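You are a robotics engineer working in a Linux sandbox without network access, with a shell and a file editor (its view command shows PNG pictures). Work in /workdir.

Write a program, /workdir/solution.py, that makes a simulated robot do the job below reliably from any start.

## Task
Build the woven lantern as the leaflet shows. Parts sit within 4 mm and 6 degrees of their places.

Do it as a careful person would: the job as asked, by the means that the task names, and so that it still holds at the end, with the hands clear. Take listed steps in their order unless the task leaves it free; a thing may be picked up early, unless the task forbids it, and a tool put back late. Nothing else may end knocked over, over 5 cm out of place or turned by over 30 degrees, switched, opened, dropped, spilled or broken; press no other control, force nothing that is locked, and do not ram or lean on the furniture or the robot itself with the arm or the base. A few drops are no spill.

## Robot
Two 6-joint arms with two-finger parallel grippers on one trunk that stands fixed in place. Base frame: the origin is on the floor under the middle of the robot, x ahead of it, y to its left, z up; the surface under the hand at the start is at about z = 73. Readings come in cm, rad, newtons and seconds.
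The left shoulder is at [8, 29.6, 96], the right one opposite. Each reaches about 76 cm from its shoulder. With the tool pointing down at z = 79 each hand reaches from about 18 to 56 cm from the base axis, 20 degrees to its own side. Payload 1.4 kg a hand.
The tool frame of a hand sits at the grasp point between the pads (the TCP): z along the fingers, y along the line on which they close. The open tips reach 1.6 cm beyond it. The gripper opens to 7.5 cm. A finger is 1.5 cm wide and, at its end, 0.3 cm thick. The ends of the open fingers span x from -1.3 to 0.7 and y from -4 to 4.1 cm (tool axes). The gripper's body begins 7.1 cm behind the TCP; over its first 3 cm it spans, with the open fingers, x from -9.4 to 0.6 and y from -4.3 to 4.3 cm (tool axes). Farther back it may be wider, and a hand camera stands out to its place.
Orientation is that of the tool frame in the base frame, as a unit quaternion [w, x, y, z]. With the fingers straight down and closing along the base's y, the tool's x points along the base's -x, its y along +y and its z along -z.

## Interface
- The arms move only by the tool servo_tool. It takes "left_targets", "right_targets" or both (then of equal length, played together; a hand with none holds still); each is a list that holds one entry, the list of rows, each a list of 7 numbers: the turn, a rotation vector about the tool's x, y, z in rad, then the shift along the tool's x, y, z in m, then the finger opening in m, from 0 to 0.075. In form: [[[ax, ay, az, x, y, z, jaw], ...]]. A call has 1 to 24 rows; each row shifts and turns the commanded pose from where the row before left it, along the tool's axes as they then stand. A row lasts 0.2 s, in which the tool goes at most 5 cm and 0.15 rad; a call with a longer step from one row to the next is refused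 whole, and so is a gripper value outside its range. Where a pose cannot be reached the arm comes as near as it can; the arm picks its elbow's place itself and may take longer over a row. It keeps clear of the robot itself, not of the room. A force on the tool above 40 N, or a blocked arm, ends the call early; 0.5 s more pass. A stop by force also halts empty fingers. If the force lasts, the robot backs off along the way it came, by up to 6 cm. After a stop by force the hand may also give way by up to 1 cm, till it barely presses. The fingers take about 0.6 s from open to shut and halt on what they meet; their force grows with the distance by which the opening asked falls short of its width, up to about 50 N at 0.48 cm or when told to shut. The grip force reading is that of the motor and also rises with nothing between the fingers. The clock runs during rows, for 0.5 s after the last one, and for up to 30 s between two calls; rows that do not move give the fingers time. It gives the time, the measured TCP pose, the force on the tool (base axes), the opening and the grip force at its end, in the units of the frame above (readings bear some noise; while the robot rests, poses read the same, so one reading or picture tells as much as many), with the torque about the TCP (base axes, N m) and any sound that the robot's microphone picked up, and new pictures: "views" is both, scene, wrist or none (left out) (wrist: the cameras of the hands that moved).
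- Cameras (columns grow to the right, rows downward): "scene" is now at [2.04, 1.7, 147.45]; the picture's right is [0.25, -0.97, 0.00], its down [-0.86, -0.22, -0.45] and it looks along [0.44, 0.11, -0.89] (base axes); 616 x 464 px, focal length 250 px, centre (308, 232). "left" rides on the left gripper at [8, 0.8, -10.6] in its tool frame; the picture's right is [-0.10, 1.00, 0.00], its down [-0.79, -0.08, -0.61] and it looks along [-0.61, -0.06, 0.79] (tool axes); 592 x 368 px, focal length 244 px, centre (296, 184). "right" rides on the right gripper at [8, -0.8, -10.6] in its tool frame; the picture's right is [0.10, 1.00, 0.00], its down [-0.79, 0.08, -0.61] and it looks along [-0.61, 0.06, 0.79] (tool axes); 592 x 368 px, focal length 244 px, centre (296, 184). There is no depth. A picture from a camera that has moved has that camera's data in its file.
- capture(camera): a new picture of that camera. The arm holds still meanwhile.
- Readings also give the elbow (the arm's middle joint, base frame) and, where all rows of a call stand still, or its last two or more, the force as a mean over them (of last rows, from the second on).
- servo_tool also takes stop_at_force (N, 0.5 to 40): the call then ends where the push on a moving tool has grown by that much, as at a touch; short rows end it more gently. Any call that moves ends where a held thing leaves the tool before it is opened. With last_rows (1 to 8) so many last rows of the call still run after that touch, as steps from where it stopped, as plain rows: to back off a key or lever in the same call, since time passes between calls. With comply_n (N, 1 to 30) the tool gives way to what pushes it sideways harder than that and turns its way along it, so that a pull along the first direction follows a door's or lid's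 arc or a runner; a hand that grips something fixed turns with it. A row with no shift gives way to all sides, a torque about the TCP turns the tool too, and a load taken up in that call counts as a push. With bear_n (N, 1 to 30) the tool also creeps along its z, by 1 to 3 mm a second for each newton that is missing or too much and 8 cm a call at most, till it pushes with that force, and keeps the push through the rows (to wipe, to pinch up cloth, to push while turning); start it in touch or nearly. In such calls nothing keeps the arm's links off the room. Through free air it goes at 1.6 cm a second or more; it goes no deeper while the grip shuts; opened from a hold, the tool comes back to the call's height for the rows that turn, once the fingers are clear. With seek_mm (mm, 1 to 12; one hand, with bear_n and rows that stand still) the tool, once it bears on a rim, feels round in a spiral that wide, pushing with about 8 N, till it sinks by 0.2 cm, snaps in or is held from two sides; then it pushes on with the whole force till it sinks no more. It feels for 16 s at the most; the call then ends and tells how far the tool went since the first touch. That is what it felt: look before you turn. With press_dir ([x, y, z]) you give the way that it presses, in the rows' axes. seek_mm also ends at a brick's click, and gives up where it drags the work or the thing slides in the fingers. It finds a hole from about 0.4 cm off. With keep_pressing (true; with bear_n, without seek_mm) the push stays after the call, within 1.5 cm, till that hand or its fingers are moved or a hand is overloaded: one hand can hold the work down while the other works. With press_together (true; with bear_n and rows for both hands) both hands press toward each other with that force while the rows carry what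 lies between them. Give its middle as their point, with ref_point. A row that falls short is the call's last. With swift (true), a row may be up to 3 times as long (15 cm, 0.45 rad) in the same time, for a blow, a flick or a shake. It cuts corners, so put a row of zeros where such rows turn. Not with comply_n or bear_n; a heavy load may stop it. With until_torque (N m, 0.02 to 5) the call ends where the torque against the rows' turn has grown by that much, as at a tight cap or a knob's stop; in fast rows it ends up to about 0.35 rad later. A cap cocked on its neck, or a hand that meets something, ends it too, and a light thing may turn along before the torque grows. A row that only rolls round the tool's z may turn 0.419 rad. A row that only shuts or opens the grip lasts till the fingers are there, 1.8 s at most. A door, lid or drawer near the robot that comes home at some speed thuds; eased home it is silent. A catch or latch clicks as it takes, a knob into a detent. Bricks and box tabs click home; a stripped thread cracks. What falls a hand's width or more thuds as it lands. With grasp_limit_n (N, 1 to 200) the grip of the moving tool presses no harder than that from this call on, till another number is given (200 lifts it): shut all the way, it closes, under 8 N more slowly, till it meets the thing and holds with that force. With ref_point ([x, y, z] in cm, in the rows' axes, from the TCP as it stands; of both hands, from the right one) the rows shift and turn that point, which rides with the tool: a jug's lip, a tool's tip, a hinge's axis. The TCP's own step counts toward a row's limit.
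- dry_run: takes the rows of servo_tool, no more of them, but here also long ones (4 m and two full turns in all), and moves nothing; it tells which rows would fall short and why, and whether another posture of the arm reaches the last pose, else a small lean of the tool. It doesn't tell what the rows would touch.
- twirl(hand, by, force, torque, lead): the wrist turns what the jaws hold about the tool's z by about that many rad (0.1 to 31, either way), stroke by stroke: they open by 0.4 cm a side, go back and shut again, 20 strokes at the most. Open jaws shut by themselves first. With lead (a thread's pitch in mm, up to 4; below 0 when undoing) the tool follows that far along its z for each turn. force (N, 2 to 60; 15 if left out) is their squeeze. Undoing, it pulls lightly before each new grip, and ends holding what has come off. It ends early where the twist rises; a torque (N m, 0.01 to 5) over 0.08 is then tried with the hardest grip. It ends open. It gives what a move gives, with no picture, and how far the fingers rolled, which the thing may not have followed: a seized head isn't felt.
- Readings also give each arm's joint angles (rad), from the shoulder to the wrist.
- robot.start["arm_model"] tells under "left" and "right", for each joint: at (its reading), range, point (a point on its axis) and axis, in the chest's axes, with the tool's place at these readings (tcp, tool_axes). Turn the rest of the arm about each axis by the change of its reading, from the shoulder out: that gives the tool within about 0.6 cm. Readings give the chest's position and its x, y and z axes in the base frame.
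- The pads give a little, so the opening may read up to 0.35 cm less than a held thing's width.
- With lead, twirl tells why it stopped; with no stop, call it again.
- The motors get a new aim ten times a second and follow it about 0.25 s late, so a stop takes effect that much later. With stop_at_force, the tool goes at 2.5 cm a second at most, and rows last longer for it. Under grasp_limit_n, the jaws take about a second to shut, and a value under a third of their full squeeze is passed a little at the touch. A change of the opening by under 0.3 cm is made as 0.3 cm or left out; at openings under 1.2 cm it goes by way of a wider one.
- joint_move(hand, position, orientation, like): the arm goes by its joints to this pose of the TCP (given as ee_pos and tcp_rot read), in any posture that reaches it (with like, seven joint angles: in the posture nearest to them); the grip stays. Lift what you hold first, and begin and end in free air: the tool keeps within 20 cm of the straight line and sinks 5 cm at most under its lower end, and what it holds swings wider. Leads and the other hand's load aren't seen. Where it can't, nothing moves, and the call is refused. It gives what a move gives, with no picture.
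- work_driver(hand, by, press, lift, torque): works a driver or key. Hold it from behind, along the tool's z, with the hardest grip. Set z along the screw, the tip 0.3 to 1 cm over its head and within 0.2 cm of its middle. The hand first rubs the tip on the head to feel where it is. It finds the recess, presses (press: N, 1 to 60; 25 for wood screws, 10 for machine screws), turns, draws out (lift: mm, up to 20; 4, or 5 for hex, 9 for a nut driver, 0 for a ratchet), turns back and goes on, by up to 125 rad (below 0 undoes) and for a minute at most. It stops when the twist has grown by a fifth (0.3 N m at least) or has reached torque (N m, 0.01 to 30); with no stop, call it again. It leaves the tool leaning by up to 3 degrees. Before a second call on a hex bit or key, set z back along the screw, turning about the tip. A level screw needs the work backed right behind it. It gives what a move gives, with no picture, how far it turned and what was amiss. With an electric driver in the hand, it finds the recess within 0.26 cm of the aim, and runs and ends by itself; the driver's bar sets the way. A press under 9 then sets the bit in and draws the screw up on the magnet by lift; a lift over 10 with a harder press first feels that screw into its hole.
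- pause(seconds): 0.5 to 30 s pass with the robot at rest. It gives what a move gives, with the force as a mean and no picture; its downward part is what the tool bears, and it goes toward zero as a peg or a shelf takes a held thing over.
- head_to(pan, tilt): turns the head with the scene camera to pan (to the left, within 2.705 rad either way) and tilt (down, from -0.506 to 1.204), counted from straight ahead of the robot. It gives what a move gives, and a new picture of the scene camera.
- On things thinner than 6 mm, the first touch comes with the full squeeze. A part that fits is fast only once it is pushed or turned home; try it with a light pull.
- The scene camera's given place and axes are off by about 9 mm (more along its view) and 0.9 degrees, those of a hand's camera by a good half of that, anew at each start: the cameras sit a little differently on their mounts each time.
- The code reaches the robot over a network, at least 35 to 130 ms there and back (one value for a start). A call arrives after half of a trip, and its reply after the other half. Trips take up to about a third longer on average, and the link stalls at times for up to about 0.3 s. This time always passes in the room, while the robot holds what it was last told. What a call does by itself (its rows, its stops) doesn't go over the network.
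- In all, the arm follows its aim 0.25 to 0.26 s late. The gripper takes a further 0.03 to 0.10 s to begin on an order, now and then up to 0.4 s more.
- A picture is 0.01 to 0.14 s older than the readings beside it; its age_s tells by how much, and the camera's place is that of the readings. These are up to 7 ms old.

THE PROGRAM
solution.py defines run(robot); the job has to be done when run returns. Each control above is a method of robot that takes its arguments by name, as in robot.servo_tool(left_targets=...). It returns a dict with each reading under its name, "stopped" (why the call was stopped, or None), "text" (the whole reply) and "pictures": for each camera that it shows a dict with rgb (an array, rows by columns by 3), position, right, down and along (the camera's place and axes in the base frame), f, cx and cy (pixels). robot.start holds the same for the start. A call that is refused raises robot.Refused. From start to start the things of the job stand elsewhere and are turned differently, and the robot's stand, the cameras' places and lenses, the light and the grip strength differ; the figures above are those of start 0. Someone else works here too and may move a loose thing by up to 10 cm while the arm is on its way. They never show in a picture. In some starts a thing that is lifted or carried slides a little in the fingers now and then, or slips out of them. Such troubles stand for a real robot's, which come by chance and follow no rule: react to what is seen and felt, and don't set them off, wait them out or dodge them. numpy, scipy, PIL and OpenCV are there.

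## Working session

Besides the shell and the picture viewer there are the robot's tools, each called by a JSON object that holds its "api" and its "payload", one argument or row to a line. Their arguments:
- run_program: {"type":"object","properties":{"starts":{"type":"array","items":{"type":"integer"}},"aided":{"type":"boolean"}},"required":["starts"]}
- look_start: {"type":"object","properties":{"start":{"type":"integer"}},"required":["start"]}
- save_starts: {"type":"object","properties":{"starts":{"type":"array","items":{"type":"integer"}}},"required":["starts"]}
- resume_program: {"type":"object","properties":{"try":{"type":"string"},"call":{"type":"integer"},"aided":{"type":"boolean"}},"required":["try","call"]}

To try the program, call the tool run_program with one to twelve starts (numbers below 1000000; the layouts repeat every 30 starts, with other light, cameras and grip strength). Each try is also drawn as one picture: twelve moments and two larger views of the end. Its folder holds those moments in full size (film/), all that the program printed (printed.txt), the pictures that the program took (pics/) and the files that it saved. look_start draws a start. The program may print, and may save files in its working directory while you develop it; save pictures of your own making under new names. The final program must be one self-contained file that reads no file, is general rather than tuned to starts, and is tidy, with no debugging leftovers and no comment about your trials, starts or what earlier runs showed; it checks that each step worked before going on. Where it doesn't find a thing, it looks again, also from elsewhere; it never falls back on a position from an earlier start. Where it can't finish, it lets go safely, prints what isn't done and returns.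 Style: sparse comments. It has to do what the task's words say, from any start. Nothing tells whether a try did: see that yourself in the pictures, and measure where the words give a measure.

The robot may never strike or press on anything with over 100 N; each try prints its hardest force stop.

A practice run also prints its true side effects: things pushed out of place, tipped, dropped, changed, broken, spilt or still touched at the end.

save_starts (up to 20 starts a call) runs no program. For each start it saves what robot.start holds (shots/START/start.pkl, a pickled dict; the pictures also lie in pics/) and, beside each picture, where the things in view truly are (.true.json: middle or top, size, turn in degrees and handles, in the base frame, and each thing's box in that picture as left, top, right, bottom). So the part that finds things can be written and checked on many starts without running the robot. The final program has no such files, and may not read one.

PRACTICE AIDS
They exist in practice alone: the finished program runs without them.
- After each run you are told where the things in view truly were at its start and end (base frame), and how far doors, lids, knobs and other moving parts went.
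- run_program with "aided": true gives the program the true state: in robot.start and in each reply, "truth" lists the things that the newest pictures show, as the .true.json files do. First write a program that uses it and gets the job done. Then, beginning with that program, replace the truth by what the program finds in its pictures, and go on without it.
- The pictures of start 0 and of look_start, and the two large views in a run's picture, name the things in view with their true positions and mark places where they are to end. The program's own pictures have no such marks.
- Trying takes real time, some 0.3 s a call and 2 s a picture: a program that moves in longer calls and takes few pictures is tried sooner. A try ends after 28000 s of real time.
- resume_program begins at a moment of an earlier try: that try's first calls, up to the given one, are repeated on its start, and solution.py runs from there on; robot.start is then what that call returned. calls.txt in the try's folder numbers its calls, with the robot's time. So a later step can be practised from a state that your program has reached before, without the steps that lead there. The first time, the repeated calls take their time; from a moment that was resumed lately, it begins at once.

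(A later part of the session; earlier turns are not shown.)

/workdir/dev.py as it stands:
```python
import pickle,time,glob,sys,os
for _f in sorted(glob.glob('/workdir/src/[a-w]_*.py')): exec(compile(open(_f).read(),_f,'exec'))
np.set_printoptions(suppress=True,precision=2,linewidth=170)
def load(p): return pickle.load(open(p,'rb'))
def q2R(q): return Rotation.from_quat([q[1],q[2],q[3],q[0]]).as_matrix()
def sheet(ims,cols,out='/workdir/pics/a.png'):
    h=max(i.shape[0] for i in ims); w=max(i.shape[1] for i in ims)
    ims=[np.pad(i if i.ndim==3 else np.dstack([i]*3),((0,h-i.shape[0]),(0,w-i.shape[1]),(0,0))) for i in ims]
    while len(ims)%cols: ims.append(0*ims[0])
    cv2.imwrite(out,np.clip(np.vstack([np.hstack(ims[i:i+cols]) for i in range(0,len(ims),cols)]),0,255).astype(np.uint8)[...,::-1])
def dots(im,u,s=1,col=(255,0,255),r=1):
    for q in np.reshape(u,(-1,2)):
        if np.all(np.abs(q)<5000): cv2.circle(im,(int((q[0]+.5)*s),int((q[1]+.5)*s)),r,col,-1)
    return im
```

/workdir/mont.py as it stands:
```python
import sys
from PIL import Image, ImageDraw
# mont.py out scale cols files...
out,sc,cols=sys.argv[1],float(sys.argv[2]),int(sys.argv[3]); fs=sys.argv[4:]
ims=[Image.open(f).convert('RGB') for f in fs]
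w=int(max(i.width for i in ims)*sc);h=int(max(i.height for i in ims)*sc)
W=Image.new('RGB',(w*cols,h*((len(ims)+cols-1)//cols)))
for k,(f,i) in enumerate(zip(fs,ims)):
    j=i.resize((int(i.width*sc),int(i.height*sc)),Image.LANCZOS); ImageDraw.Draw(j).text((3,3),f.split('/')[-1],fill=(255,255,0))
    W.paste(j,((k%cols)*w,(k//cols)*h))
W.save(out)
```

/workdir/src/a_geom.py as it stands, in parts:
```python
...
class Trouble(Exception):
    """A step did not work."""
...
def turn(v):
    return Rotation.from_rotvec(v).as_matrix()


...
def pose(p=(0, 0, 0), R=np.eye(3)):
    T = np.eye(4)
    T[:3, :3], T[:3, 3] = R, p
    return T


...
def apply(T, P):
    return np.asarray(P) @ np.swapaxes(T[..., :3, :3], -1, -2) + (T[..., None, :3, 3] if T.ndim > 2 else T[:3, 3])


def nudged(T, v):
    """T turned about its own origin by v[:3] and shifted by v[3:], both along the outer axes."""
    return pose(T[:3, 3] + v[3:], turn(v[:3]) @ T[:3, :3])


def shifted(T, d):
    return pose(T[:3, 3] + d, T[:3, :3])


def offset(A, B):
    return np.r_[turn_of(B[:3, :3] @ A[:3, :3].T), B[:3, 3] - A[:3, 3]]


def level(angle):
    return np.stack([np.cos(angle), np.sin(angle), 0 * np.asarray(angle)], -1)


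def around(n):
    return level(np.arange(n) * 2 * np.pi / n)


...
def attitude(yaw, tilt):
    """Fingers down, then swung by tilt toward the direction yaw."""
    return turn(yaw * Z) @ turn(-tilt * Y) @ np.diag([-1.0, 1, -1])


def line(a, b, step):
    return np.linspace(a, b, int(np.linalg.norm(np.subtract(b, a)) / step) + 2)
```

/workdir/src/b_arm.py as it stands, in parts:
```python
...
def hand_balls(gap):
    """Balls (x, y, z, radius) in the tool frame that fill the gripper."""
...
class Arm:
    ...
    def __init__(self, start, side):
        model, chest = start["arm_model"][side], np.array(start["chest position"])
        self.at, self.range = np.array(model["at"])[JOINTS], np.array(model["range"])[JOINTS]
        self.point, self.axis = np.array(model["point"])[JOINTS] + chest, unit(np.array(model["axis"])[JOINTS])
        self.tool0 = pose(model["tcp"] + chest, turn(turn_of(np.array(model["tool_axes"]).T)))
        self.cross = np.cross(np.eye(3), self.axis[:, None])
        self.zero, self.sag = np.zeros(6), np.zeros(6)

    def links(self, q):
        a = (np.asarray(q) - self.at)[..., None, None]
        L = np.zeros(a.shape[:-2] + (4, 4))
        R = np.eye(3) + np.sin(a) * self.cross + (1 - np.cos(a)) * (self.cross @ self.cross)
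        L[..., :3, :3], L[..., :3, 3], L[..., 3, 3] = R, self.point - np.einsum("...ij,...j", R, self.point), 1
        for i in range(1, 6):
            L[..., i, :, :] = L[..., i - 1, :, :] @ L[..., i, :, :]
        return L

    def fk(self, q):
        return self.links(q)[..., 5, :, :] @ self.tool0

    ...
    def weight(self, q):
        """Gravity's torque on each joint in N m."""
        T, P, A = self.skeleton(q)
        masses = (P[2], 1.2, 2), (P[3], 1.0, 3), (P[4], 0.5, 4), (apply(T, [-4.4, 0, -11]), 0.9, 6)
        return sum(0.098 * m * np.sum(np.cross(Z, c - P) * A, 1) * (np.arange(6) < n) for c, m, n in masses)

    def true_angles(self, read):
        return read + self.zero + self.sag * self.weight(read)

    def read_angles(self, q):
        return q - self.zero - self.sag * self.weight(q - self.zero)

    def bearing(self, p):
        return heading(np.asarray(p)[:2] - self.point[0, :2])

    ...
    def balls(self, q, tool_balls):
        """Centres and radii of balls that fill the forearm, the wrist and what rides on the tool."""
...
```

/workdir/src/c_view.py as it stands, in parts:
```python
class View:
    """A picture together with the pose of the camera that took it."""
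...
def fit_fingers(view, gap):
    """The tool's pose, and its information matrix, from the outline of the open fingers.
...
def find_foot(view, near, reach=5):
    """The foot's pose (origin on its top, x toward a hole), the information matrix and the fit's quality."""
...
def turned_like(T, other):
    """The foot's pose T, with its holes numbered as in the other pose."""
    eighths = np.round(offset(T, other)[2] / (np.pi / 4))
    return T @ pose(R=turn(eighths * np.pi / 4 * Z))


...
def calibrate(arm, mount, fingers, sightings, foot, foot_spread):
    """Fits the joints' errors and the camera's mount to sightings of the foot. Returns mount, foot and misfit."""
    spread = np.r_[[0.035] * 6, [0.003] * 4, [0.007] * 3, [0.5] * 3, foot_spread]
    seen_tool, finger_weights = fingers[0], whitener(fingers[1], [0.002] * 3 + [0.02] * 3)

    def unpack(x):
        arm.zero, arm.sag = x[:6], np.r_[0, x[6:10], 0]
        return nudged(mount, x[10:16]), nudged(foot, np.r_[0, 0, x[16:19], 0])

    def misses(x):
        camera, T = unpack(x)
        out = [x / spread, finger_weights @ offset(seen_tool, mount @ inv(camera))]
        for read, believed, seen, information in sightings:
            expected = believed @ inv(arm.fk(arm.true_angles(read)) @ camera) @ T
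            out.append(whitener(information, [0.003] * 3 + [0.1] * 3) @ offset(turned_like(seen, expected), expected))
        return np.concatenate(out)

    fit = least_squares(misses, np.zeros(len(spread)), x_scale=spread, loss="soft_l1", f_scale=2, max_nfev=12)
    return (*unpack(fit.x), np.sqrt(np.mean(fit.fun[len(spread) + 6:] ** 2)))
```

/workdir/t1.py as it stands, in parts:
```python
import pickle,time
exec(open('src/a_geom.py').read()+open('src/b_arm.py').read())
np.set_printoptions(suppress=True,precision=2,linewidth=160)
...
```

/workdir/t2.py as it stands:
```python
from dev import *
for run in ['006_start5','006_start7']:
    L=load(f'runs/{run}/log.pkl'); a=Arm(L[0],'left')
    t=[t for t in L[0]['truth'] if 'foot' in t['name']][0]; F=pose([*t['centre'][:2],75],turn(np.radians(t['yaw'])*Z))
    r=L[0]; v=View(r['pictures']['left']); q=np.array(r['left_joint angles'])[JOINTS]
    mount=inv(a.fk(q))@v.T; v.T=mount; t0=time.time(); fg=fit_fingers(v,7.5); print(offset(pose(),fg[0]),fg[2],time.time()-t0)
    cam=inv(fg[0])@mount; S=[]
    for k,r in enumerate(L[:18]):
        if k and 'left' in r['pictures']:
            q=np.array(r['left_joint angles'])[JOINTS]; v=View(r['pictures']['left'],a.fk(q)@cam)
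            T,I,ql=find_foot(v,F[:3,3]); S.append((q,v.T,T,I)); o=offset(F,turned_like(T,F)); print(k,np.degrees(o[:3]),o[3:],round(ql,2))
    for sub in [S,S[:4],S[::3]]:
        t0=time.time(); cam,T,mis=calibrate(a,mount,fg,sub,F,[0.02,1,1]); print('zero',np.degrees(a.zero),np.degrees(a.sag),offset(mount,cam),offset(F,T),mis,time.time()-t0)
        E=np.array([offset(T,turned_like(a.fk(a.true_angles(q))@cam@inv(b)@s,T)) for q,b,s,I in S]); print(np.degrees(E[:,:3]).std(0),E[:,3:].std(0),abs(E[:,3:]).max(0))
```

```bash
cd /workdir/src
python3 - <<'EOF'
s=open('c_view.py').read()
s=s.replace("[0.035] * 6","[0.05] * 6")
s=s.replace("""        out = [x / spread, finger_weights @ offset(seen_tool, mount @ inv(camera))]
""","""        out = [x / spread, finger_weights @ offset(seen_tool, mount @ inv(camera))]
        out.append(offset(arm.fk(usual), arm.fk(arm.true_angles(usual)))[3:] / 0.3)
""")
s=s.replace("""    def unpack(x):""","""    usual = np.mean([s[0] for s in sightings], 0)

    def unpack(x):""").replace("""[0.02] * 3)

    usual""","""[0.02] * 3)
    usual""").replace("len(spread) + 6:","len(spread) + 9:")
open('c_view.py','w').write(s)
EOF
cat > d_room.py <<'EOF'
def rod(a, b, radius):
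    def distance(P):
        u = np.clip((P - a) @ (b - a) / np.sum((b - a) ** 2), 0, 1)
        return np.linalg.norm(P - a - u[..., None] * (b - a), axis=-1) - radius
    return distance


def beyond(d):
    return np.linalg.norm(np.maximum(d, 0), axis=-1) + np.minimum(d.max(-1), 0)


def box(T, half):
    return lambda P: beyond(np.abs(apply(inv(T), P)) - half)


def drum(centre, radius, top, taper=0.0):
    def distance(P):
        across = np.linalg.norm(P[..., :2] - centre[:2], axis=-1)
        return beyond(np.stack([across - radius + taper * (np.minimum(P[..., 2], top) - TABLE), P[..., 2] - top], -1))
    return distance


def cloud(centres, radii):
    def distance(P):
        squares = np.sum(P ** 2, -1)[..., None] - 2 * P @ centres.T + np.sum(centres ** 2, 1)
        return np.min(np.sqrt(np.maximum(squares, 0)) - radii, -1)
    return distance


def shortest_way(start, goal, clearance, margin, low, high):
    """Corners of a path in joint space that keeps the margin, but for its ends, where there may be less."""
    ends = np.array([start, goal])
    at_ends = clearance(ends)

    def free(q):
        from_ends = np.linalg.norm((q[:, None] - ends) * LEVER, axis=-1)
        return clearance(q) >= np.minimum(margin, np.min(at_ends - 0.15 + 0.12 * from_ends, 1))

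    def passable(a, b):
        steps = line(a * LEVER, b * LEVER, 1.0) / LEVER
        return free(steps[::5]).all() and free(steps).all()

    if passable(start, goal):
        return [start, goal]
    random, nodes, known = np.random.default_rng(0), ends, {(0, 1): False}
    for width in (6, 10, 14, 20, 26):
        along = np.clip(random.uniform(-0.25, 1.25, (90, 1)), 0, 1)
        new = np.clip(start + along * (goal - start) + random.normal(size=(90, 6)) * width / np.maximum(LEVER, 30), low, high)
        nodes = np.vstack([nodes, new[clearance(new) > margin]])
        cost = np.linalg.norm((nodes[:, None] - nodes) * LEVER, axis=-1) + 4
        for (i, j), good in known.items():
            cost[i, j] = cost[j, i] = cost[i, j] * good
        for _ in range(250):
            before = dijkstra(cost, indices=1, return_predecessors=True)[1]
            if before[0] < 0:
                break
            way = [0]
            while way[-1] != 1:
                way.append(before[way[-1]])
            for i, j in map(sorted, zip(way, way[1:])):
                if (i, j) not in known:
                    known[i, j] = passable(nodes[i], nodes[j])
                if not known[i, j]:
                    cost[i, j] = cost[j, i] = 0
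                    break
            else:
                return list(nodes[way])
    raise Trouble("there is no free way for the arm")


EOF
cat > e_hand.py <<'EOF'
class Hand:
    """Moves one arm in true poses and keeps it clear of the room's solids."""

    def __init__(self, robot, side, solids):
        self.robot, self.side, self.solids = robot, side, solids
        self.arm = Arm(robot.start, side)
        self.take(robot.start)
        self.aim, self.jaw, self.load = self.read, 7.5, np.zeros((0, 4))
        self.nominal_mount = inv(self.arm.fk(self.read)) @ View(robot.start["pictures"][side]).T
        self.mount, self.other = self.nominal_mount, None

    def take(self, reply):
        self.reply = reply
        self.read = np.array(reply[self.side + "_joint angles"])[JOINTS]
        self.gap = reply[self.side + "_finger_gap"]
        self.force = np.array(reply[self.side + "_contact_force"])

    @property
    def q(self):
        return self.arm.true_angles(self.read)

    @property
    def T(self):
        return self.arm.fk(self.q)

    def clearance(self, q, ignore=(), jaw=None, load=None):
        own = hand_balls(self.gap if jaw is None else jaw)
        P, radii = self.arm.balls(q, np.vstack([own, self.load if load is None else load]))
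        solids = [solid for name, solid in self.solids.items() if name not in ignore]
        if "arm" not in ignore:
            solids.append(cloud(*self.other.arm.balls(self.other.q, np.vstack([COARSE_HAND, self.other.load[::3]]))))
        return np.min([(solid(P) - radii).min(-1) for solid in solids], 0)

    def play(self, aims, jaw=None, step=4.5, rest=0, picture=False, **options):
        """Runs through commanded joint angles; returns False if the robot stopped on the way."""
        self.jaw = self.jaw if jaw is None else float(np.clip(jaw, 0, 7.5))
        rows = []
        for aim in aims:
            fine = self.arm.fk(np.linspace(self.aim, aim, 9))
            size = max(np.linalg.norm(offset(a, b).reshape(2, 3), axis=1).dot([0, 1]) / step for a, b in zip(fine, fine[1:]))
            size = max(size, np.linalg.norm(offset(fine[0], fine[1])[:3]) / min(0.135, step / 20))
            poses = self.arm.fk(np.linspace(self.aim, aim, int(8 * size) + 2))
            rows += [offset(pose(), inv(a) @ b) * [1, 1, 1, 0.01, 0.01, 0.01] for a, b in zip(poses, poses[1:])]
            self.aim = aim
        rows = [[*map(float, row), self.jaw / 100] for row in rows + [np.zeros(6)] * rest]
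        for i in range(0, len(rows), 24):
            views = "wrist" if picture and i + 24 >= len(rows) else "none"
            self.take(self.robot.servo_tool(**{self.side + "_targets": [rows[i:i + 24]]}, views=views, **options))
            if self.reply["stopped"] or "out of reach" in self.reply["text"]:
                self.aim = self.read
                return False
        return True

    def travel(self, q, margin=2.0, ignore=(), **options):
        """Goes to these angles round whatever stands in the way."""
        low, high = (self.arm.range + [0.15, -0.15]).T
        way = shortest_way(self.q, q, lambda q: self.clearance(q, ignore), margin, low, high)
        aims = [self.arm.read_angles(corner) for corner in way[1:]]
        return self.play(np.repeat(aims, 2, axis=0), **options)

    def glide(self, goal, **options):
        """Goes straight to a pose."""
        start, q, aims = self.T, self.q, []
        lead, way = self.aim - self.read, offset(start, goal)
        for u in line(0, 1, 1.5 / (np.linalg.norm(way * [20, 20, 20, 1, 1, 1]) + 0.1))[1:]:
            q = self.arm.ik(nudged(start, u * way), q, 0.01)
            if q is None:
                raise Trouble("a pose is out of reach")
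            aims.append(self.arm.read_angles(q) + lead * (1 - u))
        return self.play(aims, **options)

    def grip(self, jaw, **options):
        self.play([], jaw, rest=3, **options)

    def view(self):
        if self.side not in self.reply["pictures"]:
            self.take(self.robot.capture(camera=self.side))
        return View(self.reply["pictures"][self.side], self.T @ self.mount)


COARSE_HAND = np.array([(0, 0, -0.5, 2.5), (-3, 0, -4, 4), (-4.4, 0, -8, 6.8), (-4.4, 0, -15, 4), (7, 0, -12, 3.5)])


EOF
cd ..; cat > build.py <<'EOF'
import glob,sys
parts=sorted(glob.glob('/workdir/src/[a-w]_*.py'))+['/workdir/src/'+a for a in sys.argv[1:]]
open('/workdir/solution.py','w').write(''.join(open(f).read() for f in parts).rstrip()+'\n')
EOF
cat > src/x_log.py <<'EOF'
import pickle, traceback
np.set_printoptions(suppress=True,precision=2,linewidth=170)
OUT=[]
def log(*a):
    if not OUT: OUT.append(open('out.txt','w'))
    print(*a,file=OUT[0]); OUT[0].flush()
class Spy:
    def __init__(s,robot): s.r=robot; s.start=robot.start; s.Refused=robot.Refused; s.L=[robot.start]
    def __getattr__(s,n):
        def call(**k):
            r=getattr(s.r,n)(**k); s.L.append(r)
            extra=[l for l in r['text'].split('\n') if l and not l.startswith(('left_','right_','chest','head','time','left joints','right joints','Picture','pictures'))]
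            if extra or r.get('stopped'): log('  #',len(s.L)-1,n,r.get('stopped'),[e[:200] for e in extra])
            return r
        return call
    def n(s): return len(s.L)-1
    def truth(s,name):
        for r in s.L[::-1]:
            t=[t for t in r.get('truth') or [] if name in t['name']]
            if t: return t
    def save(s): pickle.dump(s.L,open('log.pkl','wb'))
EOF
cat > src/y_e1.py <<'EOF'
def run(robot):
    robot=Spy(robot)
    try: main(robot)
    except Exception: log(traceback.format_exc())
    robot.save()
def main(robot):
    solids={'table':lambda P:P[...,2]-TABLE}
    L,R=Hand(robot,'left',solids),Hand(robot,'right',solids); L.other,R.other=R,L
    q=L.arm.ik(pose([36,28,90],attitude(0,0.35))); L.play([q],rest=2)
    D=[]
    for amp,st in((1.2,0.15),):
        seq=np.r_[np.arange(0,amp,st),np.arange(amp,-amp,-st),np.arange(-amp,amp/2,st)]
        for a in seq:
            L.play([q+np.radians(a)*np.array([1,1,-1,1,1,1])]); log(round(a,2),np.degrees(L.read-L.aim),np.degrees(L.read-q),L.force)
    for k in range(3):
        L.take(robot.pause(seconds=1)); log(np.degrees(L.read-L.aim),L.force)
EOF
python3 build.py x_log.py y_e1.py; python3 t2.py | grep -A1 zero
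```

```text
zero [-0.24 -0.2  -0.01 -3.59 -0.64 -1.83] [ 0.    0.01  0.04  0.1  -0.01  0.  ] [-0.   -0.   -0.    0.51 -0.41  0.23] [ 0.    0.    0.01  1.51 -0.06  0.  ] 0.6734557067828228 1.6928675174713135
[0.16 0.08 0.2 ] [0.05 0.07 0.06] [0.09 0.1  0.15]
zero [-0.24 -1.32  1.29 -3.75 -0.71 -2.33] [0.   0.02 0.01 0.   0.03 0.  ] [ 0.   -0.   -0.    0.49 -0.38  0.22] [ 0.    0.   -0.    1.16 -0.02  0.  ] 0.6347211884037474 0.5715107917785645
[0.22 0.19 0.19] [0.06 0.09 0.13] [0.12 0.16 0.27]
zero [-0.09 -2.75  1.83 -4.15 -0.5  -1.42] [0.   0.14 0.01 0.   0.02 0.  ] [-0.   -0.   -0.    0.49 -0.39  0.22] [0.   0.   0.01 1.11 0.   0.  ] 0.7815140311495649 0.6768732070922852
[0.22 0.37 0.21] [0.15 0.08 0.1 ] [0.47 0.17 0.29]
--
zero [-0.53 -0.4  -0.14 -1.3  -0.99  0.05] [ 0.    0.02  0.12  0.27 -0.03  0.  ] [ 0.01 -0.01 -0.01  0.11  0.29 -0.53] [ 0.    0.   -0.    0.42 -0.1   0.  ] 0.5777026356181932 1.8398146629333496
[0.13 0.13 0.11] [0.05 0.07 0.06] [0.1  0.15 0.11]
zero [-0.58 -0.35  0.63 -1.25 -1.   -0.23] [ 0.   -0.02  0.04  0.04 -0.    0.  ] [ 0.01 -0.   -0.01  0.07  0.29 -0.54] [ 0.    0.   -0.01  0.38 -0.09  0.  ] 0.3930197447816289 0.6231417655944824
[0.2  0.19 0.1 ] [0.06 0.07 0.12] [0.13 0.2  0.24]
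zero [-0.39 -1.29  0.79 -1.43 -0.82  0.57] [0.   0.07 0.05 0.08 0.   0.  ] [ 0.01 -0.   -0.01  0.07  0.3  -0.54] [ 0.    0.    0.    0.25 -0.    0.  ] 0.6092450443451641 0.7464909553527832
[0.22 0.18 0.11] [0.12 0.08 0.08] [0.39 0.24 0.15]
```

{"api": "run_program", "payload": {
  "starts": [0],
  "aided": true
}}

```text
start 0: the program ran to its end; ended at 38 s after 40 calls; force stops 0; side effects: none; picture: runs/008_start0/film.png
truly, at the start (base frame, cm): drilled lantern foot middle [28.8, 28.0, 74.5], turned 21.0 degrees; battery candle middle [59.8, -0.4, 76.3], turned -155.0 degrees; cane rib middle [40.5, 8.3, 82.5], turned 90.0 degrees; cane rib middle [40.5, 4.1, 82.5], turned 90.0 degrees; cane rib middle [40.5, -0.1, 82.5], turned 90.0 degrees; cane rib middle [40.5, -4.3, 82.5], turned 90.0 degrees; cane rib middle [45.5, 8.3, 82.5], turned 90.0 degrees; cane rib middle [45.5, 4.1, 82.5], turned 90.0 degrees; cane rib middle [45.5, -0.1, 82.5], turned 90.0 degrees; cane rib middle [45.5, -4.3, 82.5], turned 90.0 degrees; wide openwork band middle [41.4, 50.1, 74.5], turned -93.0 degrees; striped lantern band middle [29.6, -22.0, 74.5], turned -35.0 degrees; narrow openwork band middle [59.6, 63.4, 74.5], turned 109.0 degrees; red lantern band middle [26.9, 50.8, 74.5], turned 85.0 degrees; black lantern crown middle [30.4, 5.5, 74.3], turned 91.0 degrees; leaflet middle [67.7, 28.3, 86.3], turned -82.0 degrees
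truly, at the end (base frame, cm): drilled lantern foot middle [28.8, 28.0, 74.5], turned 21.0 degrees; battery candle middle [59.8, -0.4, 76.3], turned -155.0 degrees; cane rib middle [40.5, 8.3, 82.5], turned 90.0 degrees; cane rib middle [40.5, 4.1, 82.5], turned 90.0 degrees; cane rib middle [40.5, -0.1, 82.5], turned 90.0 degrees; cane rib middle [40.5, -4.3, 82.5], turned 90.0 degrees; cane rib middle [45.5, 8.3, 82.5], turned 90.0 degrees; cane rib middle [45.5, 4.1, 82.5], turned 90.0 degrees; cane rib middle [45.5, -0.1, 82.5], turned 90.0 degrees; cane rib middle [45.5, -4.3, 82.5], turned 90.0 degrees; black lantern band middle [29.3, 68.8, 74.5], turned -123.0 degrees; wide openwork band middle [41.4, 50.1, 74.5], turned -93.0 degrees; striped lantern band middle [29.6, -22.0, 74.5], turned -35.0 degrees; narrow openwork band middle [59.6, 63.4, 74.5], turned 109.0 degrees; red lantern band middle [26.9, 50.8, 74.5], turned 85.0 degrees; black lantern crown middle [30.4, 5.5, 74.3], turned 91.0 degrees
```

```bash
cd /workdir; cat runs/008_start0/out.txt
```

```text
0.0 [ 0.26  0.17 -0.39  0.65  0.    0.51] [ 0.26  0.17 -0.39  0.65  0.    0.51] [ 0.8  0.4 -0.3]
0.15 [ 0.11  0.02 -0.24  0.5  -0.15  0.36] [ 0.26  0.17 -0.39  0.65  0.    0.51] [ 0.6 -0.2  0. ]
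0.3 [-0.04 -0.13 -0.09  0.35 -0.3   0.21] [ 0.26  0.17 -0.39  0.65  0.    0.51] [ 0.5 -0.3  0.5]
0.45 [ 0.04 -0.22 -0.06  0.32 -0.05  0.17] [ 0.49  0.23 -0.51  0.77  0.4   0.62] [-1.8  0.   0.3]
0.6 [-0.05 -0.25  0.09  0.17 -0.2   0.02] [ 0.55  0.35 -0.51  0.77  0.4   0.62] [-0.4 -0.6 -0.9]
0.75 [-0.2  -0.29  0.13  0.02 -0.35 -0.13] [ 0.55  0.46 -0.62  0.77  0.4   0.62] [-0.8  0.6  0.2]
0.9 [-0.23 -0.44  0.28 -0.13 -0.5  -0.28] [ 0.67  0.46 -0.62  0.77  0.4   0.62] [0.6 0.2 0.8]
1.05 [-0.1  -0.07 -0.15  0.23 -0.42 -0.43] [ 0.95  0.98 -1.2   1.28  0.63  0.62] [-0.4 -0.1 -0.4]
1.2 [ 0.1  -0.17 -0.11  0.08 -0.11 -0.29] [ 1.3   1.03 -1.31  1.28  1.09  0.91] [-0.4  0.2 -0.4]
1.05 [ 0.13 -0.07 -0.09  0.23 -0.02 -0.14] [ 1.18  0.98 -1.14  1.28  1.03  0.91] [0.  0.7 0.8]
0.9 [ 0.28  0.08 -0.3   0.38  0.13  0.01] [ 1.18  0.98 -1.2   1.28  1.03  0.91] [ 0.7  0.  -0.6]
0.75 [ 0.03 -0.   -0.05  0.19 -0.12  0.05] [ 0.78  0.75 -0.8   0.94  0.63  0.8 ] [ 1.9 -0.3  0.2]
0.6 [0.18 0.03 0.09 0.28 0.09 0.2 ] [ 0.78  0.63 -0.51  0.88  0.69  0.8 ] [ 1.1 -0.3 -0.7]
0.45 [0.22 0.18 0.06 0.32 0.18 0.35] [ 0.67  0.63 -0.39  0.77  0.63  0.8 ] [ 1.  -0.2 -0.3]
0.3 [-0.15 -0.07  0.08  0.18  0.1   0.5 ] [ 0.15  0.23 -0.22  0.48  0.4   0.8 ] [ 1.4 -0.4  0.4]
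0.15 [-0.    0.08  0.04  0.33  0.25  0.65] [ 0.15  0.23 -0.11  0.48  0.4   0.8 ] [ 1.  -0.5 -0.7]
0.0 [-0.02 -0.06  0.06  0.25  0.    0.51] [-0.02 -0.06  0.06  0.25  0.    0.51] [ 1.5 -0.1  0. ]
-0.15 [ 0.13  0.09 -0.09  0.4   0.15  0.66] [-0.02 -0.06  0.06  0.25  0.    0.51] [ 1.3 -0.8  0.3]
-0.3 [ 0.16  0.24 -0.12  0.49  0.3   0.7 ] [-0.14 -0.06  0.18  0.19  0.    0.4 ] [1.1 0.1 0.4]
-0.45 [ 0.03  0.11 -0.04  0.3   0.05  0.56] [-0.42 -0.34  0.41 -0.15 -0.4   0.11] [ 2.9 -0.7  0.5]
-0.6 [ 0.06  0.26 -0.13  0.39  0.2   0.59] [-0.54 -0.34  0.47 -0.21 -0.4  -0.01] [ 0.7 -1.2  0.5]
-0.75 [-0.07  0.01 -0.06  0.2  -0.05  0.34] [-0.82 -0.74  0.69 -0.55 -0.8  -0.41] [ 1.2 -0.2  0.9]
-0.9 [-0.15 -0.01 -0.15  0.35  0.04  0.32] [-1.05 -0.91  0.75 -0.55 -0.86 -0.58] [ 0.4 -0.7  0.5]
-1.05 [-0.06  0.14 -0.18  0.5   0.19  0.36] [-1.11 -0.91  0.87 -0.55 -0.86 -0.69] [ 0.7 -0.2  0.5]
-1.2 [-0.25  0.06  0.07  0.19  0.    0.22] [-1.45 -1.14  1.27 -1.01 -1.2  -0.98] [0.7 0.5 0.3]
-1.05 [-0.29 -0.09  0.1   0.1  -0.15  0.07] [-1.34 -1.14  1.15 -0.95 -1.2  -0.98] [-0.7 -0.4 -1. ]
-0.9 [-0.33 -0.24  0.2  -0.05 -0.3  -0.08] [-1.23 -1.14  1.1  -0.95 -1.2  -0.98] [-0.4  0.5 -0.3]
-0.75 [-0.07 -0.28  0.23 -0.2   0.07 -0.12] [-0.82 -1.03  0.98 -0.95 -0.68 -0.87] [-0.9 -0.4  0.1]
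-0.6 [-0.34 -0.14 -0.02 -0.01 -0.2  -0.27] [-0.94 -0.74  0.58 -0.61 -0.8  -0.87] [-0.9  0.4 -0.7]
-0.45 [-0.26 -0.29  0.13 -0.16 -0.35 -0.42] [-0.71 -0.74  0.58 -0.61 -0.8  -0.87] [-0.6  0.5  0.4]
-0.3 [-0.12 -0.21  0.17 -0.14 -0.15 -0.28] [-0.42 -0.51  0.47 -0.44 -0.45 -0.58] [-1.7  0.2 -0.5]
-0.15 [-0.1  -0.19  0.26 -0.17 -0.13 -0.26] [-0.25 -0.34  0.41 -0.32 -0.28 -0.41] [-1.6 -0.2 -1.1]
-0.0 [-0.25 -0.34  0.41 -0.32 -0.28 -0.41] [-0.25 -0.34  0.41 -0.32 -0.28 -0.41] [-1.4  0.3  0.2]
0.15 [-0.06 -0.49  0.44 -0.47 -0.32 -0.21] [ 0.09 -0.34  0.29 -0.32 -0.17 -0.06] [-0.7  1.3 -0.5]
0.3 [-0.04 -0.24  0.08 -0.11 -0.18 -0.19] [ 0.26  0.06 -0.22  0.19  0.12  0.11] [-0.8  0.1  0.4]
0.45 [-0.19 -0.39  0.34 -0.26 -0.33 -0.34] [ 0.26  0.06 -0.11  0.19  0.12  0.11] [-0.5 -0.4  0.7]
[-0.19 -0.39  0.34 -0.26 -0.33 -0.34] [-0.8  1.1  0.6]
[-0.19 -0.39  0.34 -0.26 -0.33 -0.34] [-0.1 -0.2 -0.3]
[-0.19 -0.39  0.34 -0.26 -0.33 -0.34] [ 0.3  0.9 -0.3]
```

```bash
cd /workdir
cat > src/y_e2.py <<'EOF'
def run(robot):
    robot=Spy(robot)
    try: main(robot)
    except Exception: log(traceback.format_exc())
    robot.save()
def settle(h,goal,point=np.zeros(3),tol=0.1,tries=6):
    for k in range(tries):
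        err=apply(goal,point)-apply(h.T,point)
        if np.linalg.norm(err)<tol: break
        q=h.arm.ik(pose(apply(goal,point)-goal[:3,:3]@point,goal[:3,:3]),h.q,0)
        h.play([h.aim+0.8*(q-h.q)])
    log('settle',k,apply(goal,point)-apply(h.T,point),np.degrees(offset(h.T,goal)[:3]))
def setup(robot):
    solids={'table':lambda P:P[...,2]-TABLE,'plate':box(pose([0,0,84.7]),[15,42,2.8])}
    L,R=Hand(robot,'left',solids),Hand(robot,'right',solids); L.other,R.other=R,L
    ribs=[np.r_[t['centre'][:2],RACK_RIB_TOP] for t in robot.truth('rib')]
    for i,r in enumerate(ribs): solids['rib',i]=rod(r-18*Z,r,0.4)
    t=robot.truth('foot')[0]; F=pose([*t['centre'][:2],75],turn(np.radians(t['yaw'])*Z))
    solids['foot']=drum(F[:3,3],8,76.1)
    return L,R,solids,ribs,F
def calib(robot,L,F):
    v=View(robot.start['pictures']['left'],L.nominal_mount); fg=fit_fingers(v,L.gap); L.mount=inv(fg[0])@L.nominal_mount; S=[]
    b=L.arm.bearing(F[:3,3])
    for dy,tilt,d in((0,0,17),(0.7,0.35,14),(0,0.6,16),(-0.7,0.35,14),(0,0.25,12)):
        Rm=attitude(b+dy,tilt); q=L.arm.ik(pose(F[:3,3]-Rm@[-2,0,d],Rm))
        if q is None or L.clearance(q)<1.5: log('skip',dy,tilt); continue
        L.travel(q,rest=1,picture=True); v=L.view(); T,I,ql=find_foot(v,F[:3,3]); S.append((L.read,v.T,T,I)); log(robot.n(),'foot',T[:3,3],ql)
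    L.mount,F2,mis=calibrate(L.arm,L.nominal_mount,fg,S,F,[0.02,1,1]); log('zero',np.degrees(L.arm.zero),offset(F,F2),mis)
    return F2
def main(robot):
    L,R,solids,ribs,F0=setup(robot)
    R.travel(R.arm.ik(pose([20,-45,100],attitude(-0.8,0))))
    F=calib(robot,L,F0)
    i=int(np.argmin([np.linalg.norm(r[:2]-[6,30]) for r in ribs])); top=ribs[i]
    Rm=attitude(L.arm.bearing(top),np.radians(20)); G=np.array([-0.2,0,0.3]); goal=pose(top-1.0*Z-Rm@G,Rm)
    L.travel(L.arm.ik(shifted(goal,8*Z)),jaw=7.5,rest=1,picture=True); log(robot.n(),'high')
    L.glide(shifted(goal,3.5*Z),jaw=3.0,rest=2,picture=True); log(robot.n(),'pre')
    L.glide(goal,step=1.5); settle(L,goal); L.view(); log(robot.n(),'at')
    L.grip(0,picture=True); log(robot.n(),'gap',L.gap,L.reply['left_finger_force'],L.force)
    held=inv(L.T)@pose(top)
    L.glide(shifted(goal,5*Z),step=1.0,picture=True); log(robot.n(),'gap',L.gap,L.force)
    del solids['rib',i]
    L.load=np.c_[apply(held,line(0*Z,-RIB_LEN*Z,0.7)),[0.4]*27]; solids['rack']=box(pose([*np.mean(ribs,0)[:2],74]),[5,10,2.5])
    b=L.arm.bearing(F[:3,3]); outs=around(8)@F[:3,:3].T; out=outs[np.argmax(outs@level(b))]
    hole=F[:3,3]+HOLE_CIRCLE*out; Rrib=turn(LEAN*np.cross(out,Z))@turn((b-L.arm.bearing(top))*Z)
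    up=Rrib[:,2]; log('up',up,out)
    at=lambda d:pose(hole+(RIB_LEN+d)*up,Rrib)@inv(held)
    tip=apply(held,-RIB_LEN*Z)
    L.travel(L.arm.ik(at(3)),margin=1.5,rest=1,picture=True); log(robot.n(),'over')
    L.glide(at(0.7),step=1); settle(L,at(0.7),tip); L.view(); log(robot.n(),'near')
    pickle.dump((L.arm.zero,L.arm.sag,L.mount,L.nominal_mount,L.aim,F,held,hole,Rrib,ribs),open('state.pkl','wb'))
EOF
python3 build.py x_log.py y_e2.py
```

```text
(no output)
```

{"api": "run_program", "payload": {
  "starts": [5],
  "aided": true
}}

```text
start 5: the program ran to its end; ended at 25 s after 15 calls; force stops 0; side effects: none; picture: runs/009_start5/film.png
truly, at the start (base frame, cm): drilled lantern foot middle [44.7, 18.8, 74.5], turned 51.0 degrees; battery candle middle [20.3, 8.4, 76.3], turned 43.0 degrees; cane rib middle [40.5, 3.3, 82.5], turned 90.0 degrees; cane rib middle [40.5, -0.9, 82.5], turned 90.0 degrees; cane rib middle [40.5, -5.1, 82.5], turned 90.0 degrees; cane rib middle [40.5, -9.3, 82.5], turned 90.0 degrees; cane rib middle [45.5, 3.3, 82.5], turned 90.0 degrees; cane rib middle [45.5, -0.9, 82.5], turned 90.0 degrees; cane rib middle [45.5, -5.1, 82.5], turned 90.0 degrees; cane rib middle [45.5, -9.3, 82.5], turned 90.0 degrees; black lantern band middle [27.2, 52.1, 74.5], turned 11.0 degrees; wide openwork band middle [46.7, 41.4, 74.5], turned 156.0 degrees; striped lantern band middle [31.4, -18.1, 74.5], turned 89.0 degrees; narrow openwork band middle [44.4, 61.2, 74.5], turned -83.0 degrees; red lantern band middle [23.7, 35.2, 74.5], turned -170.0 degrees; black lantern crown middle [26.7, -4.0, 74.3], turned 88.0 degrees
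truly, at the end (base frame, cm): drilled lantern foot middle [44.7, 18.8, 74.5], turned 51.0 degrees; battery candle middle [20.3, 8.4, 76.3], turned 43.0 degrees; cane rib middle [40.5, 3.3, 82.5], turned 90.0 degrees; cane rib middle [40.5, -0.9, 82.5], turned 90.0 degrees; cane rib middle [40.5, -5.1, 82.5], turned 90.0 degrees; cane rib middle [40.5, -9.3, 82.5], turned 90.0 degrees; cane rib middle [45.5, 3.3, 82.5], turned 90.0 degrees; cane rib middle [45.5, -0.9, 82.5], turned 90.0 degrees; cane rib middle [45.5, -5.1, 82.5], turned 90.0 degrees; cane rib middle [45.5, -9.3, 82.5], turned 90.0 degrees; black lantern band middle [27.2, 52.1, 74.5], turned 11.0 degrees; wide openwork band middle [46.7, 41.4, 74.5], turned 156.0 degrees; striped lantern band middle [31.4, -18.1, 74.5], turned 89.0 degrees; red lantern band middle [23.7, 35.2, 74.5], turned -170.0 degrees; black lantern crown middle [26.7, -4.0, 74.3], turned 88.0 degrees; cream inner hoop middle [26.8, -54.5, 73.7], turned -90.0 degrees
```

```bash
cd /workdir; cat runs/009_start5/out.txt; ls runs/009_start5/pics/*.png | xargs -n1 basename | tr '\n' ' '; python3 mont.py pics/a.png 0.85 3 $(ls runs/009_start5/pics/*_left.png | tail -9)
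```

```text
2 foot [43.91 19.51 75.05] 1.0
3 foot [44.35 19.76 74.65] 0.9598214285714286
4 foot [44.41 19.35 73.9 ] 0.9910714285714286
5 foot [43.96 19.13 74.47] 1.0
6 foot [44.2  19.28 74.57] 0.9821428571428571
zero [-0.17 -0.97  1.04 -3.9  -0.69 -2.09] [ 0.    0.    0.    1.12 -0.03  0.  ] 0.4896587895478964
7 high
8 pre
settle 5 [-0.06  0.04 -0.06] [0.31 0.15 0.31]
  # 15 capture None ['taken']
Traceback (most recent call last):
  File "solution.py", line 519, in run
    try: main(robot)
         ~~~~^^^^^^^
  File "solution.py", line 554, in main
    L.glide(goal,step=1.5); settle(L,goal); L.view(); log(robot.n(),'at')
                                            ~~~~~~^^
  File "solution.py", line 489, in view
    self.take(self.robot.capture(camera=self.side))
    ~~~~~~~~~^^^^^^^^^^^^^^^^^^^^^^^^^^^^^^^^^^^^^^
  File "solution.py", line 426, in take
    self.read = np.array(reply[self.side + "_joint angles"])[JOINTS]
                         ~~~~~^^^^^^^^^^^^^^^^^^^^^^^^^^^^^
KeyError: 'left_joint angles'

000_left.png 000_right.png 000_scene.png 002_left.png 004_left.png 005_left.png 006_left.png 008_left.png 009_left.png 011_left.png 019_left.png 
```

View /workdir/pics/a.png

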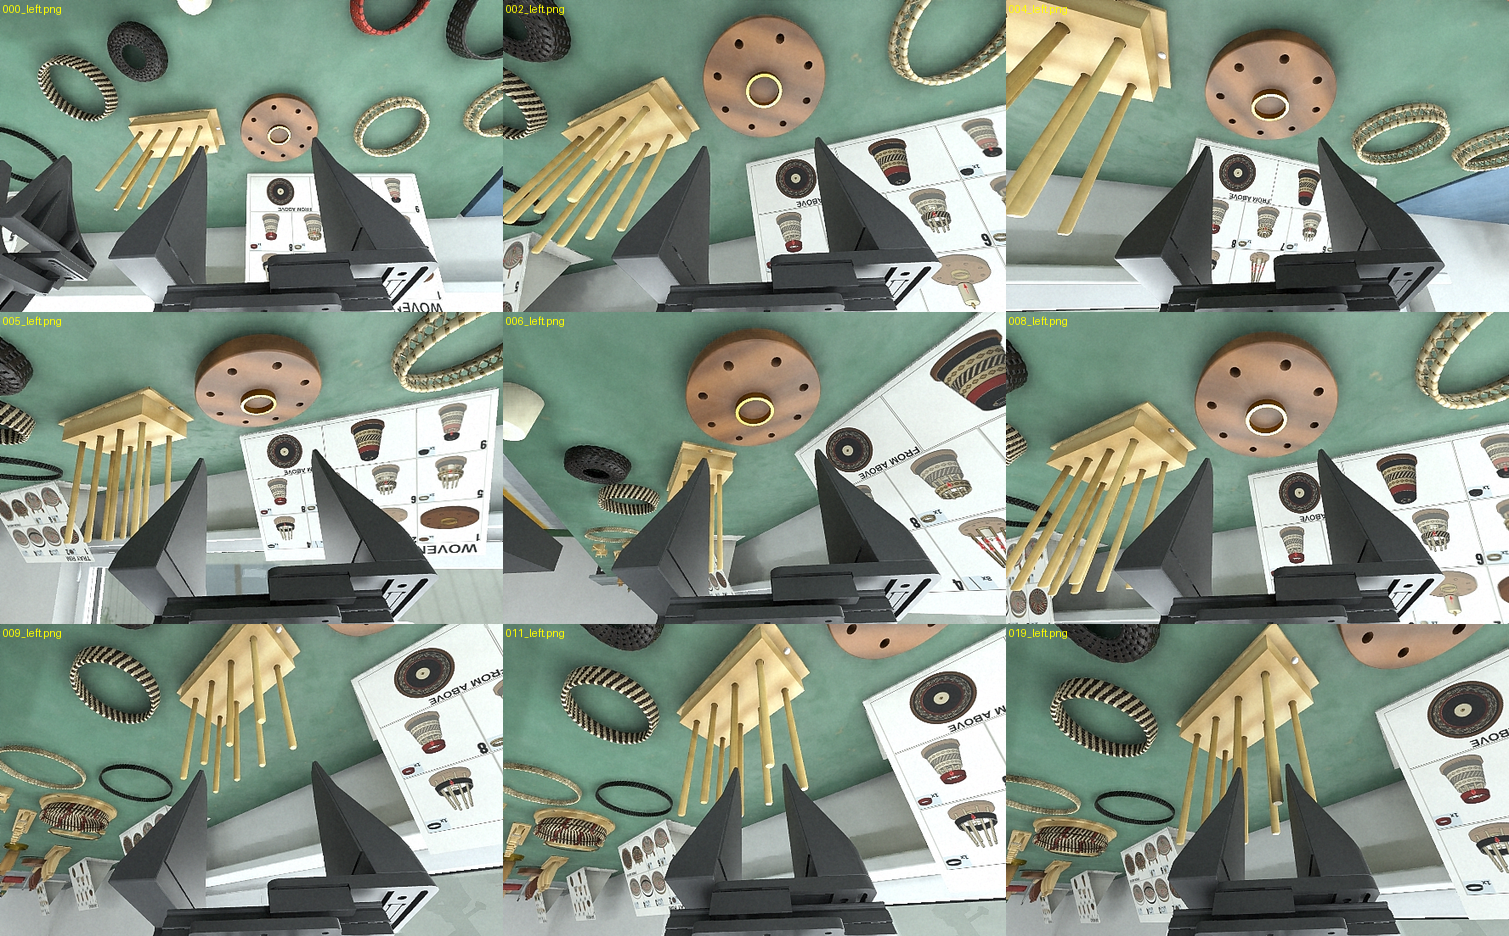

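```bash
cd /workdir; cat > t3.py <<'EOF'
from dev import *
for run in ['006_start5','006_start7']:
    L=load(f'runs/{run}/log.pkl'); a=Arm(L[0],'left')
    t=[t for t in L[0]['truth'] if 'foot' in t['name']][0]; F=pose([*t['centre'][:2],75],turn(np.radians(t['yaw'])*Z))
    r=L[0]; v=View(r['pictures']['left']); q=np.array(r['left_joint angles'])[JOINTS]
    mount=inv(a.fk(q))@v.T; v.T=mount; fg=fit_fingers(v,7.5)
    cam=inv(fg[0])@mount; S=[]
    for k,r in enumerate(L[:18]):
        if k and 'left' in r['pictures']:
            q=np.array(r['left_joint angles'])[JOINTS]; v=View(r['pictures']['left'],a.fk(q)@cam)
            T,I,ql=find_foot(v,F[:3,3]); S.append((q,F@inv(turned_like(T,F))@a.fk(q),a.weight(q)))
    for name in ['none','base','l0','l1','l2','l3','l4','l5','sag']:
        def f(x):
            o=[]
            for q,T,w in S:
                qq=q+x[:6]+(np.r_[0,x[6:9],0,0]*w*0.01 if name=='sag' else 0); M=a.fk(qq)@nudged(pose(),x[9:15])
                if name=='base': M[:3,3]+=x[6:9]
                if name[0]=='l': M[:3,3]+=a.links(qq)[int(name[1])][:3,:3]@x[6:9]
                M=nudged(M,np.r_[0,0,0,x[15:17],0])
                o.append(offset(M,T)/np.r_[[.003]*3,[.08]*3])
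            return np.r_[np.concatenate(o),x/sg]
        sg=np.r_[[.06]*6,[2]*3,[.005]*3,[.1]*3,.04,.04]
        s=least_squares(f,0*sg,x_scale=sg); print(name,round(2*s.cost,1),np.degrees(s.x[:6]),s.x[6:9],np.degrees(s.x[9:12]),s.x[12:15])
EOF
python3 t3.py
```

```text
none 447.5 [ 0.34 -1.54  2.48 -4.02 -0.63 -1.72] [-0.  0.  0.] [-0.03 -0.37 -0.04] [ 0.22  0.08 -0.19]
base 61.5 [ 0.3   0.18  0.1  -3.64 -0.61 -1.74] [-1.42  0.44  0.05] [-0.08 -0.18 -0.  ] [ 0.09  0.02 -0.09]
l0 124.2 [ 0.46  0.28 -0.22 -3.42 -0.61 -1.6 ] [-1.21  0.68 -0.26] [-0.11 -0.18 -0.02] [ 0.14  0.05 -0.34]
l1 411.0 [ 0.35 -0.07  0.71 -3.76 -0.62 -1.69] [-0.54  0.31 -0.38] [-0.04 -0.34 -0.01] [ 0.19  0.04 -0.48]
l2 169.1 [ 0.41 -0.11 -1.05 -2.12 -0.61 -1.65] [-0.88  0.47 -0.95] [-0.08 -0.23 -0.03] [ 0.18  0.07 -0.24]
l3 166.1 [ 0.5   2.56 -1.96 -3.94 -0.6  -1.55] [-1.9   1.06  0.68] [-0.11 -0.19 -0.01] [ 0.13  0.03 -0.39]
l4 112.9 [ 0.29  2.81 -1.98 -4.17 -0.61 -1.73] [-2.11  1.04  1.24] [-0.07 -0.18  0.  ] [ 0.05  0.02 -0.  ]
l5 436.3 [ 0.33 -1.46  2.62 -4.24 -0.63 -1.68] [-0.23  0.09  0.3 ] [-0.03 -0.38  0.01] [ 0.  0. -0.]
sag 307.1 [ 0.42 -3.57  8.34 -4.26 -0.52 -1.63] [ 0.24 -1.56  2.63] [ 0.04 -0.25 -0.03] [0.22 0.07 0.05]
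none 73.9 [-0.5  -0.4   1.31 -1.53 -0.96  0.34] [ 0. -0. -0.] [-0.06 -0.39 -0.02] [ 0.12  0.02 -0.23]
base 51.8 [-0.73 -0.    0.7  -1.37 -0.94  0.11] [-0.39 -0.06 -0.02] [-0.03 -0.35 -0.01] [ 0.1   0.02 -0.2 ]
l0 56.2 [-0.58  0.02  0.71 -1.4  -0.95  0.26] [-0.31  0.1  -0.06] [-0.06 -0.35 -0.01] [ 0.11  0.02 -0.26]
l1 67.1 [-0.62  0.3   0.77 -1.68 -0.95  0.21] [-0.31  0.05  0.26] [-0.03 -0.4  -0.03] [ 0.13  0.04 -0.12]
l2 58.6 [-0.6  -0.03 -0.04 -0.59 -0.95  0.24] [-0.29  0.07 -0.41] [-0.05 -0.36 -0.01] [ 0.12  0.02 -0.24]
l3 52.7 [-0.57  0.63  0.61 -1.91 -0.95  0.27] [-0.47  0.18  0.45] [-0.06 -0.36 -0.02] [ 0.12  0.02 -0.1 ]
l4 46.2 [-0.73  0.51  0.71 -1.89 -0.93  0.12] [-0.52  0.08  0.54] [-0.02 -0.35 -0.01] [ 0.08  0.02 -0.  ]
l5 63.4 [-0.51 -0.33  1.58 -1.85 -0.96  0.34] [-0.12  0.02  0.39] [-0.05 -0.4  -0.  ] [ 0.  0. -0.]
sag 49.7 [-0.46 -1.41  0.71 -1.45 -0.96  0.36] [0.16 0.13 1.44] [-0.07 -0.38 -0.03] [ 0.12  0.05 -0.07]
```

```bash
cd /workdir; python3 - <<'EOF'
import re
s=open('src/b_arm.py').read()
s=s.replace("self.zero, self.sag = np.zeros(6), np.zeros(6)","self.zero, self.sag, self.shift = np.zeros(6), np.zeros(6), np.zeros(3)")
s=s.replace("""        for i in range(1, 6):
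            L[""","""        L[..., 0, :3, 3] += self.shift
        for i in range(1, 6):
            L[""")
open('src/b_arm.py','w').write(s)
s=open('src/c_view.py').read()
s=s.replace("spread = np.r_[[0.05] * 6, [0.003] * 4, [0.007] * 3, [0.5] * 3, foot_spread]","spread = np.r_[[0.012] * 3, [0.05] * 3, [0.002] * 4, [0.007] * 3, [0.5] * 3, foot_spread, [1.5] * 3]")
s=s.replace("arm.zero, arm.sag = x[:6], np.r_[0, x[6:10], 0]","arm.zero, arm.sag, arm.shift = x[:6], np.r_[0, x[6:10], 0], x[19:]")
s=s.replace("out.append(offset(arm.fk(usual), arm.fk(arm.true_angles(usual)))[3:] / 0.3)","out.append((offset(arm.fk(usual), arm.fk(arm.true_angles(usual)))[3:] + arm.shift) / 0.3)")
open('src/c_view.py','w').write(s)
s=open('src/e_hand.py').read()
s=s.replace("""        if self.side not in self.reply["pictures"]:
            self.take(self.robot.capture(camera=self.side))
        return View(self.reply["pictures"][self.side], self.T @ self.mount)""","""        pictures = self.reply["pictures"]
        if self.side not in pictures:
            pictures = self.robot.capture(camera=self.side)["pictures"]
        return View(pictures[self.side], self.T @ self.mount)""")
open('src/e_hand.py','w').write(s)
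s=open('src/y_e2.py').read()
s=s.replace("L.arm.zero,L.arm.sag,L.mount","L.arm.zero,L.arm.sag,L.arm.shift,L.mount")
s=s.replace("    F=calib(robot,L,F0)\n","    F=calib(robot,L,F0); ribs=[apply(F@inv(F0),r) for r in ribs]\n")
open('src/y_e2.py','w').write(s)
s=open('src/x_log.py').read()
s=s.replace("'Picture','pictures'","'Picture','pictures','taken'")
open('src/x_log.py','w').write(s)
EOF
sed -i 's/    for sub in \[S,S\[:4\],S\[::3\]\]:/    for sub in [S,S[:4],S[::3]]:/' t2.py; python3 t2.py | grep -A1 zero; python3 build.py x_log.py y_e2.py
```

```text
zero [ 0.08  0.2  -0.05 -3.66 -0.64 -1.75] [ 0.   -0.01  0.02  0.05 -0.01  0.  ] [-0.   -0.   -0.    0.51 -0.4   0.23] [0.   0.   0.   0.21 0.2  0.  ] 0.6683668268639176 2.3672027587890625
[0.17 0.06 0.2 ] [0.05 0.07 0.06] [0.09 0.12 0.15]
zero [-0.05  0.08 -0.11 -3.08 -0.7  -2.25] [ 0.   -0.03 -0.02 -0.    0.01  0.  ] [ 0.   -0.   -0.    0.49 -0.37  0.22] [ 0.    0.   -0.    0.23  0.14  0.  ] 0.4933937455772843 0.7595219612121582
[0.23 0.11 0.19] [0.06 0.06 0.09] [0.11 0.13 0.2 ]
zero [ 0.07 -0.22 -0.13 -3.27 -0.51 -1.68] [ 0.    0.02 -0.02  0.01 -0.01  0.  ] [-0.   -0.   -0.    0.49 -0.39  0.23] [0.   0.   0.   0.27 0.26 0.  ] 0.7611890357226981 0.9257655143737793
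[0.18 0.13 0.21] [0.08 0.06 0.09] [0.19 0.14 0.25]
--
zero [-0.2   0.05  0.05 -1.55 -0.98  0.09] [ 0.   -0.    0.1   0.12 -0.02  0.  ] [ 0.01 -0.01 -0.01  0.11  0.29 -0.53] [ 0.    0.   -0.01  0.19 -0.06  0.  ] 0.5979020873451045 1.7535288333892822
[0.13 0.14 0.11] [0.06 0.08 0.06] [0.11 0.16 0.12]
zero [-0.24  0.03  0.1  -0.92 -0.99 -0.12] [ 0.   -0.04  0.03  0.02 -0.    0.  ] [ 0.01 -0.   -0.01  0.08  0.28 -0.53] [ 0.    0.   -0.01  0.24 -0.1   0.  ] 0.39296845704421407 0.7060611248016357
[0.2  0.19 0.1 ] [0.07 0.07 0.11] [0.16 0.19 0.22]
zero [-0.1  -0.07  0.15 -1.44 -0.82  0.53] [ 0.    0.02  0.05  0.04 -0.01  0.  ] [ 0.01 -0.   -0.01  0.08  0.3  -0.54] [ 0.    0.   -0.    0.12  0.06  0.  ] 0.6172454429514298 0.7296183109283447
[0.19 0.16 0.11] [0.1  0.08 0.09] [0.25 0.21 0.2 ]
```

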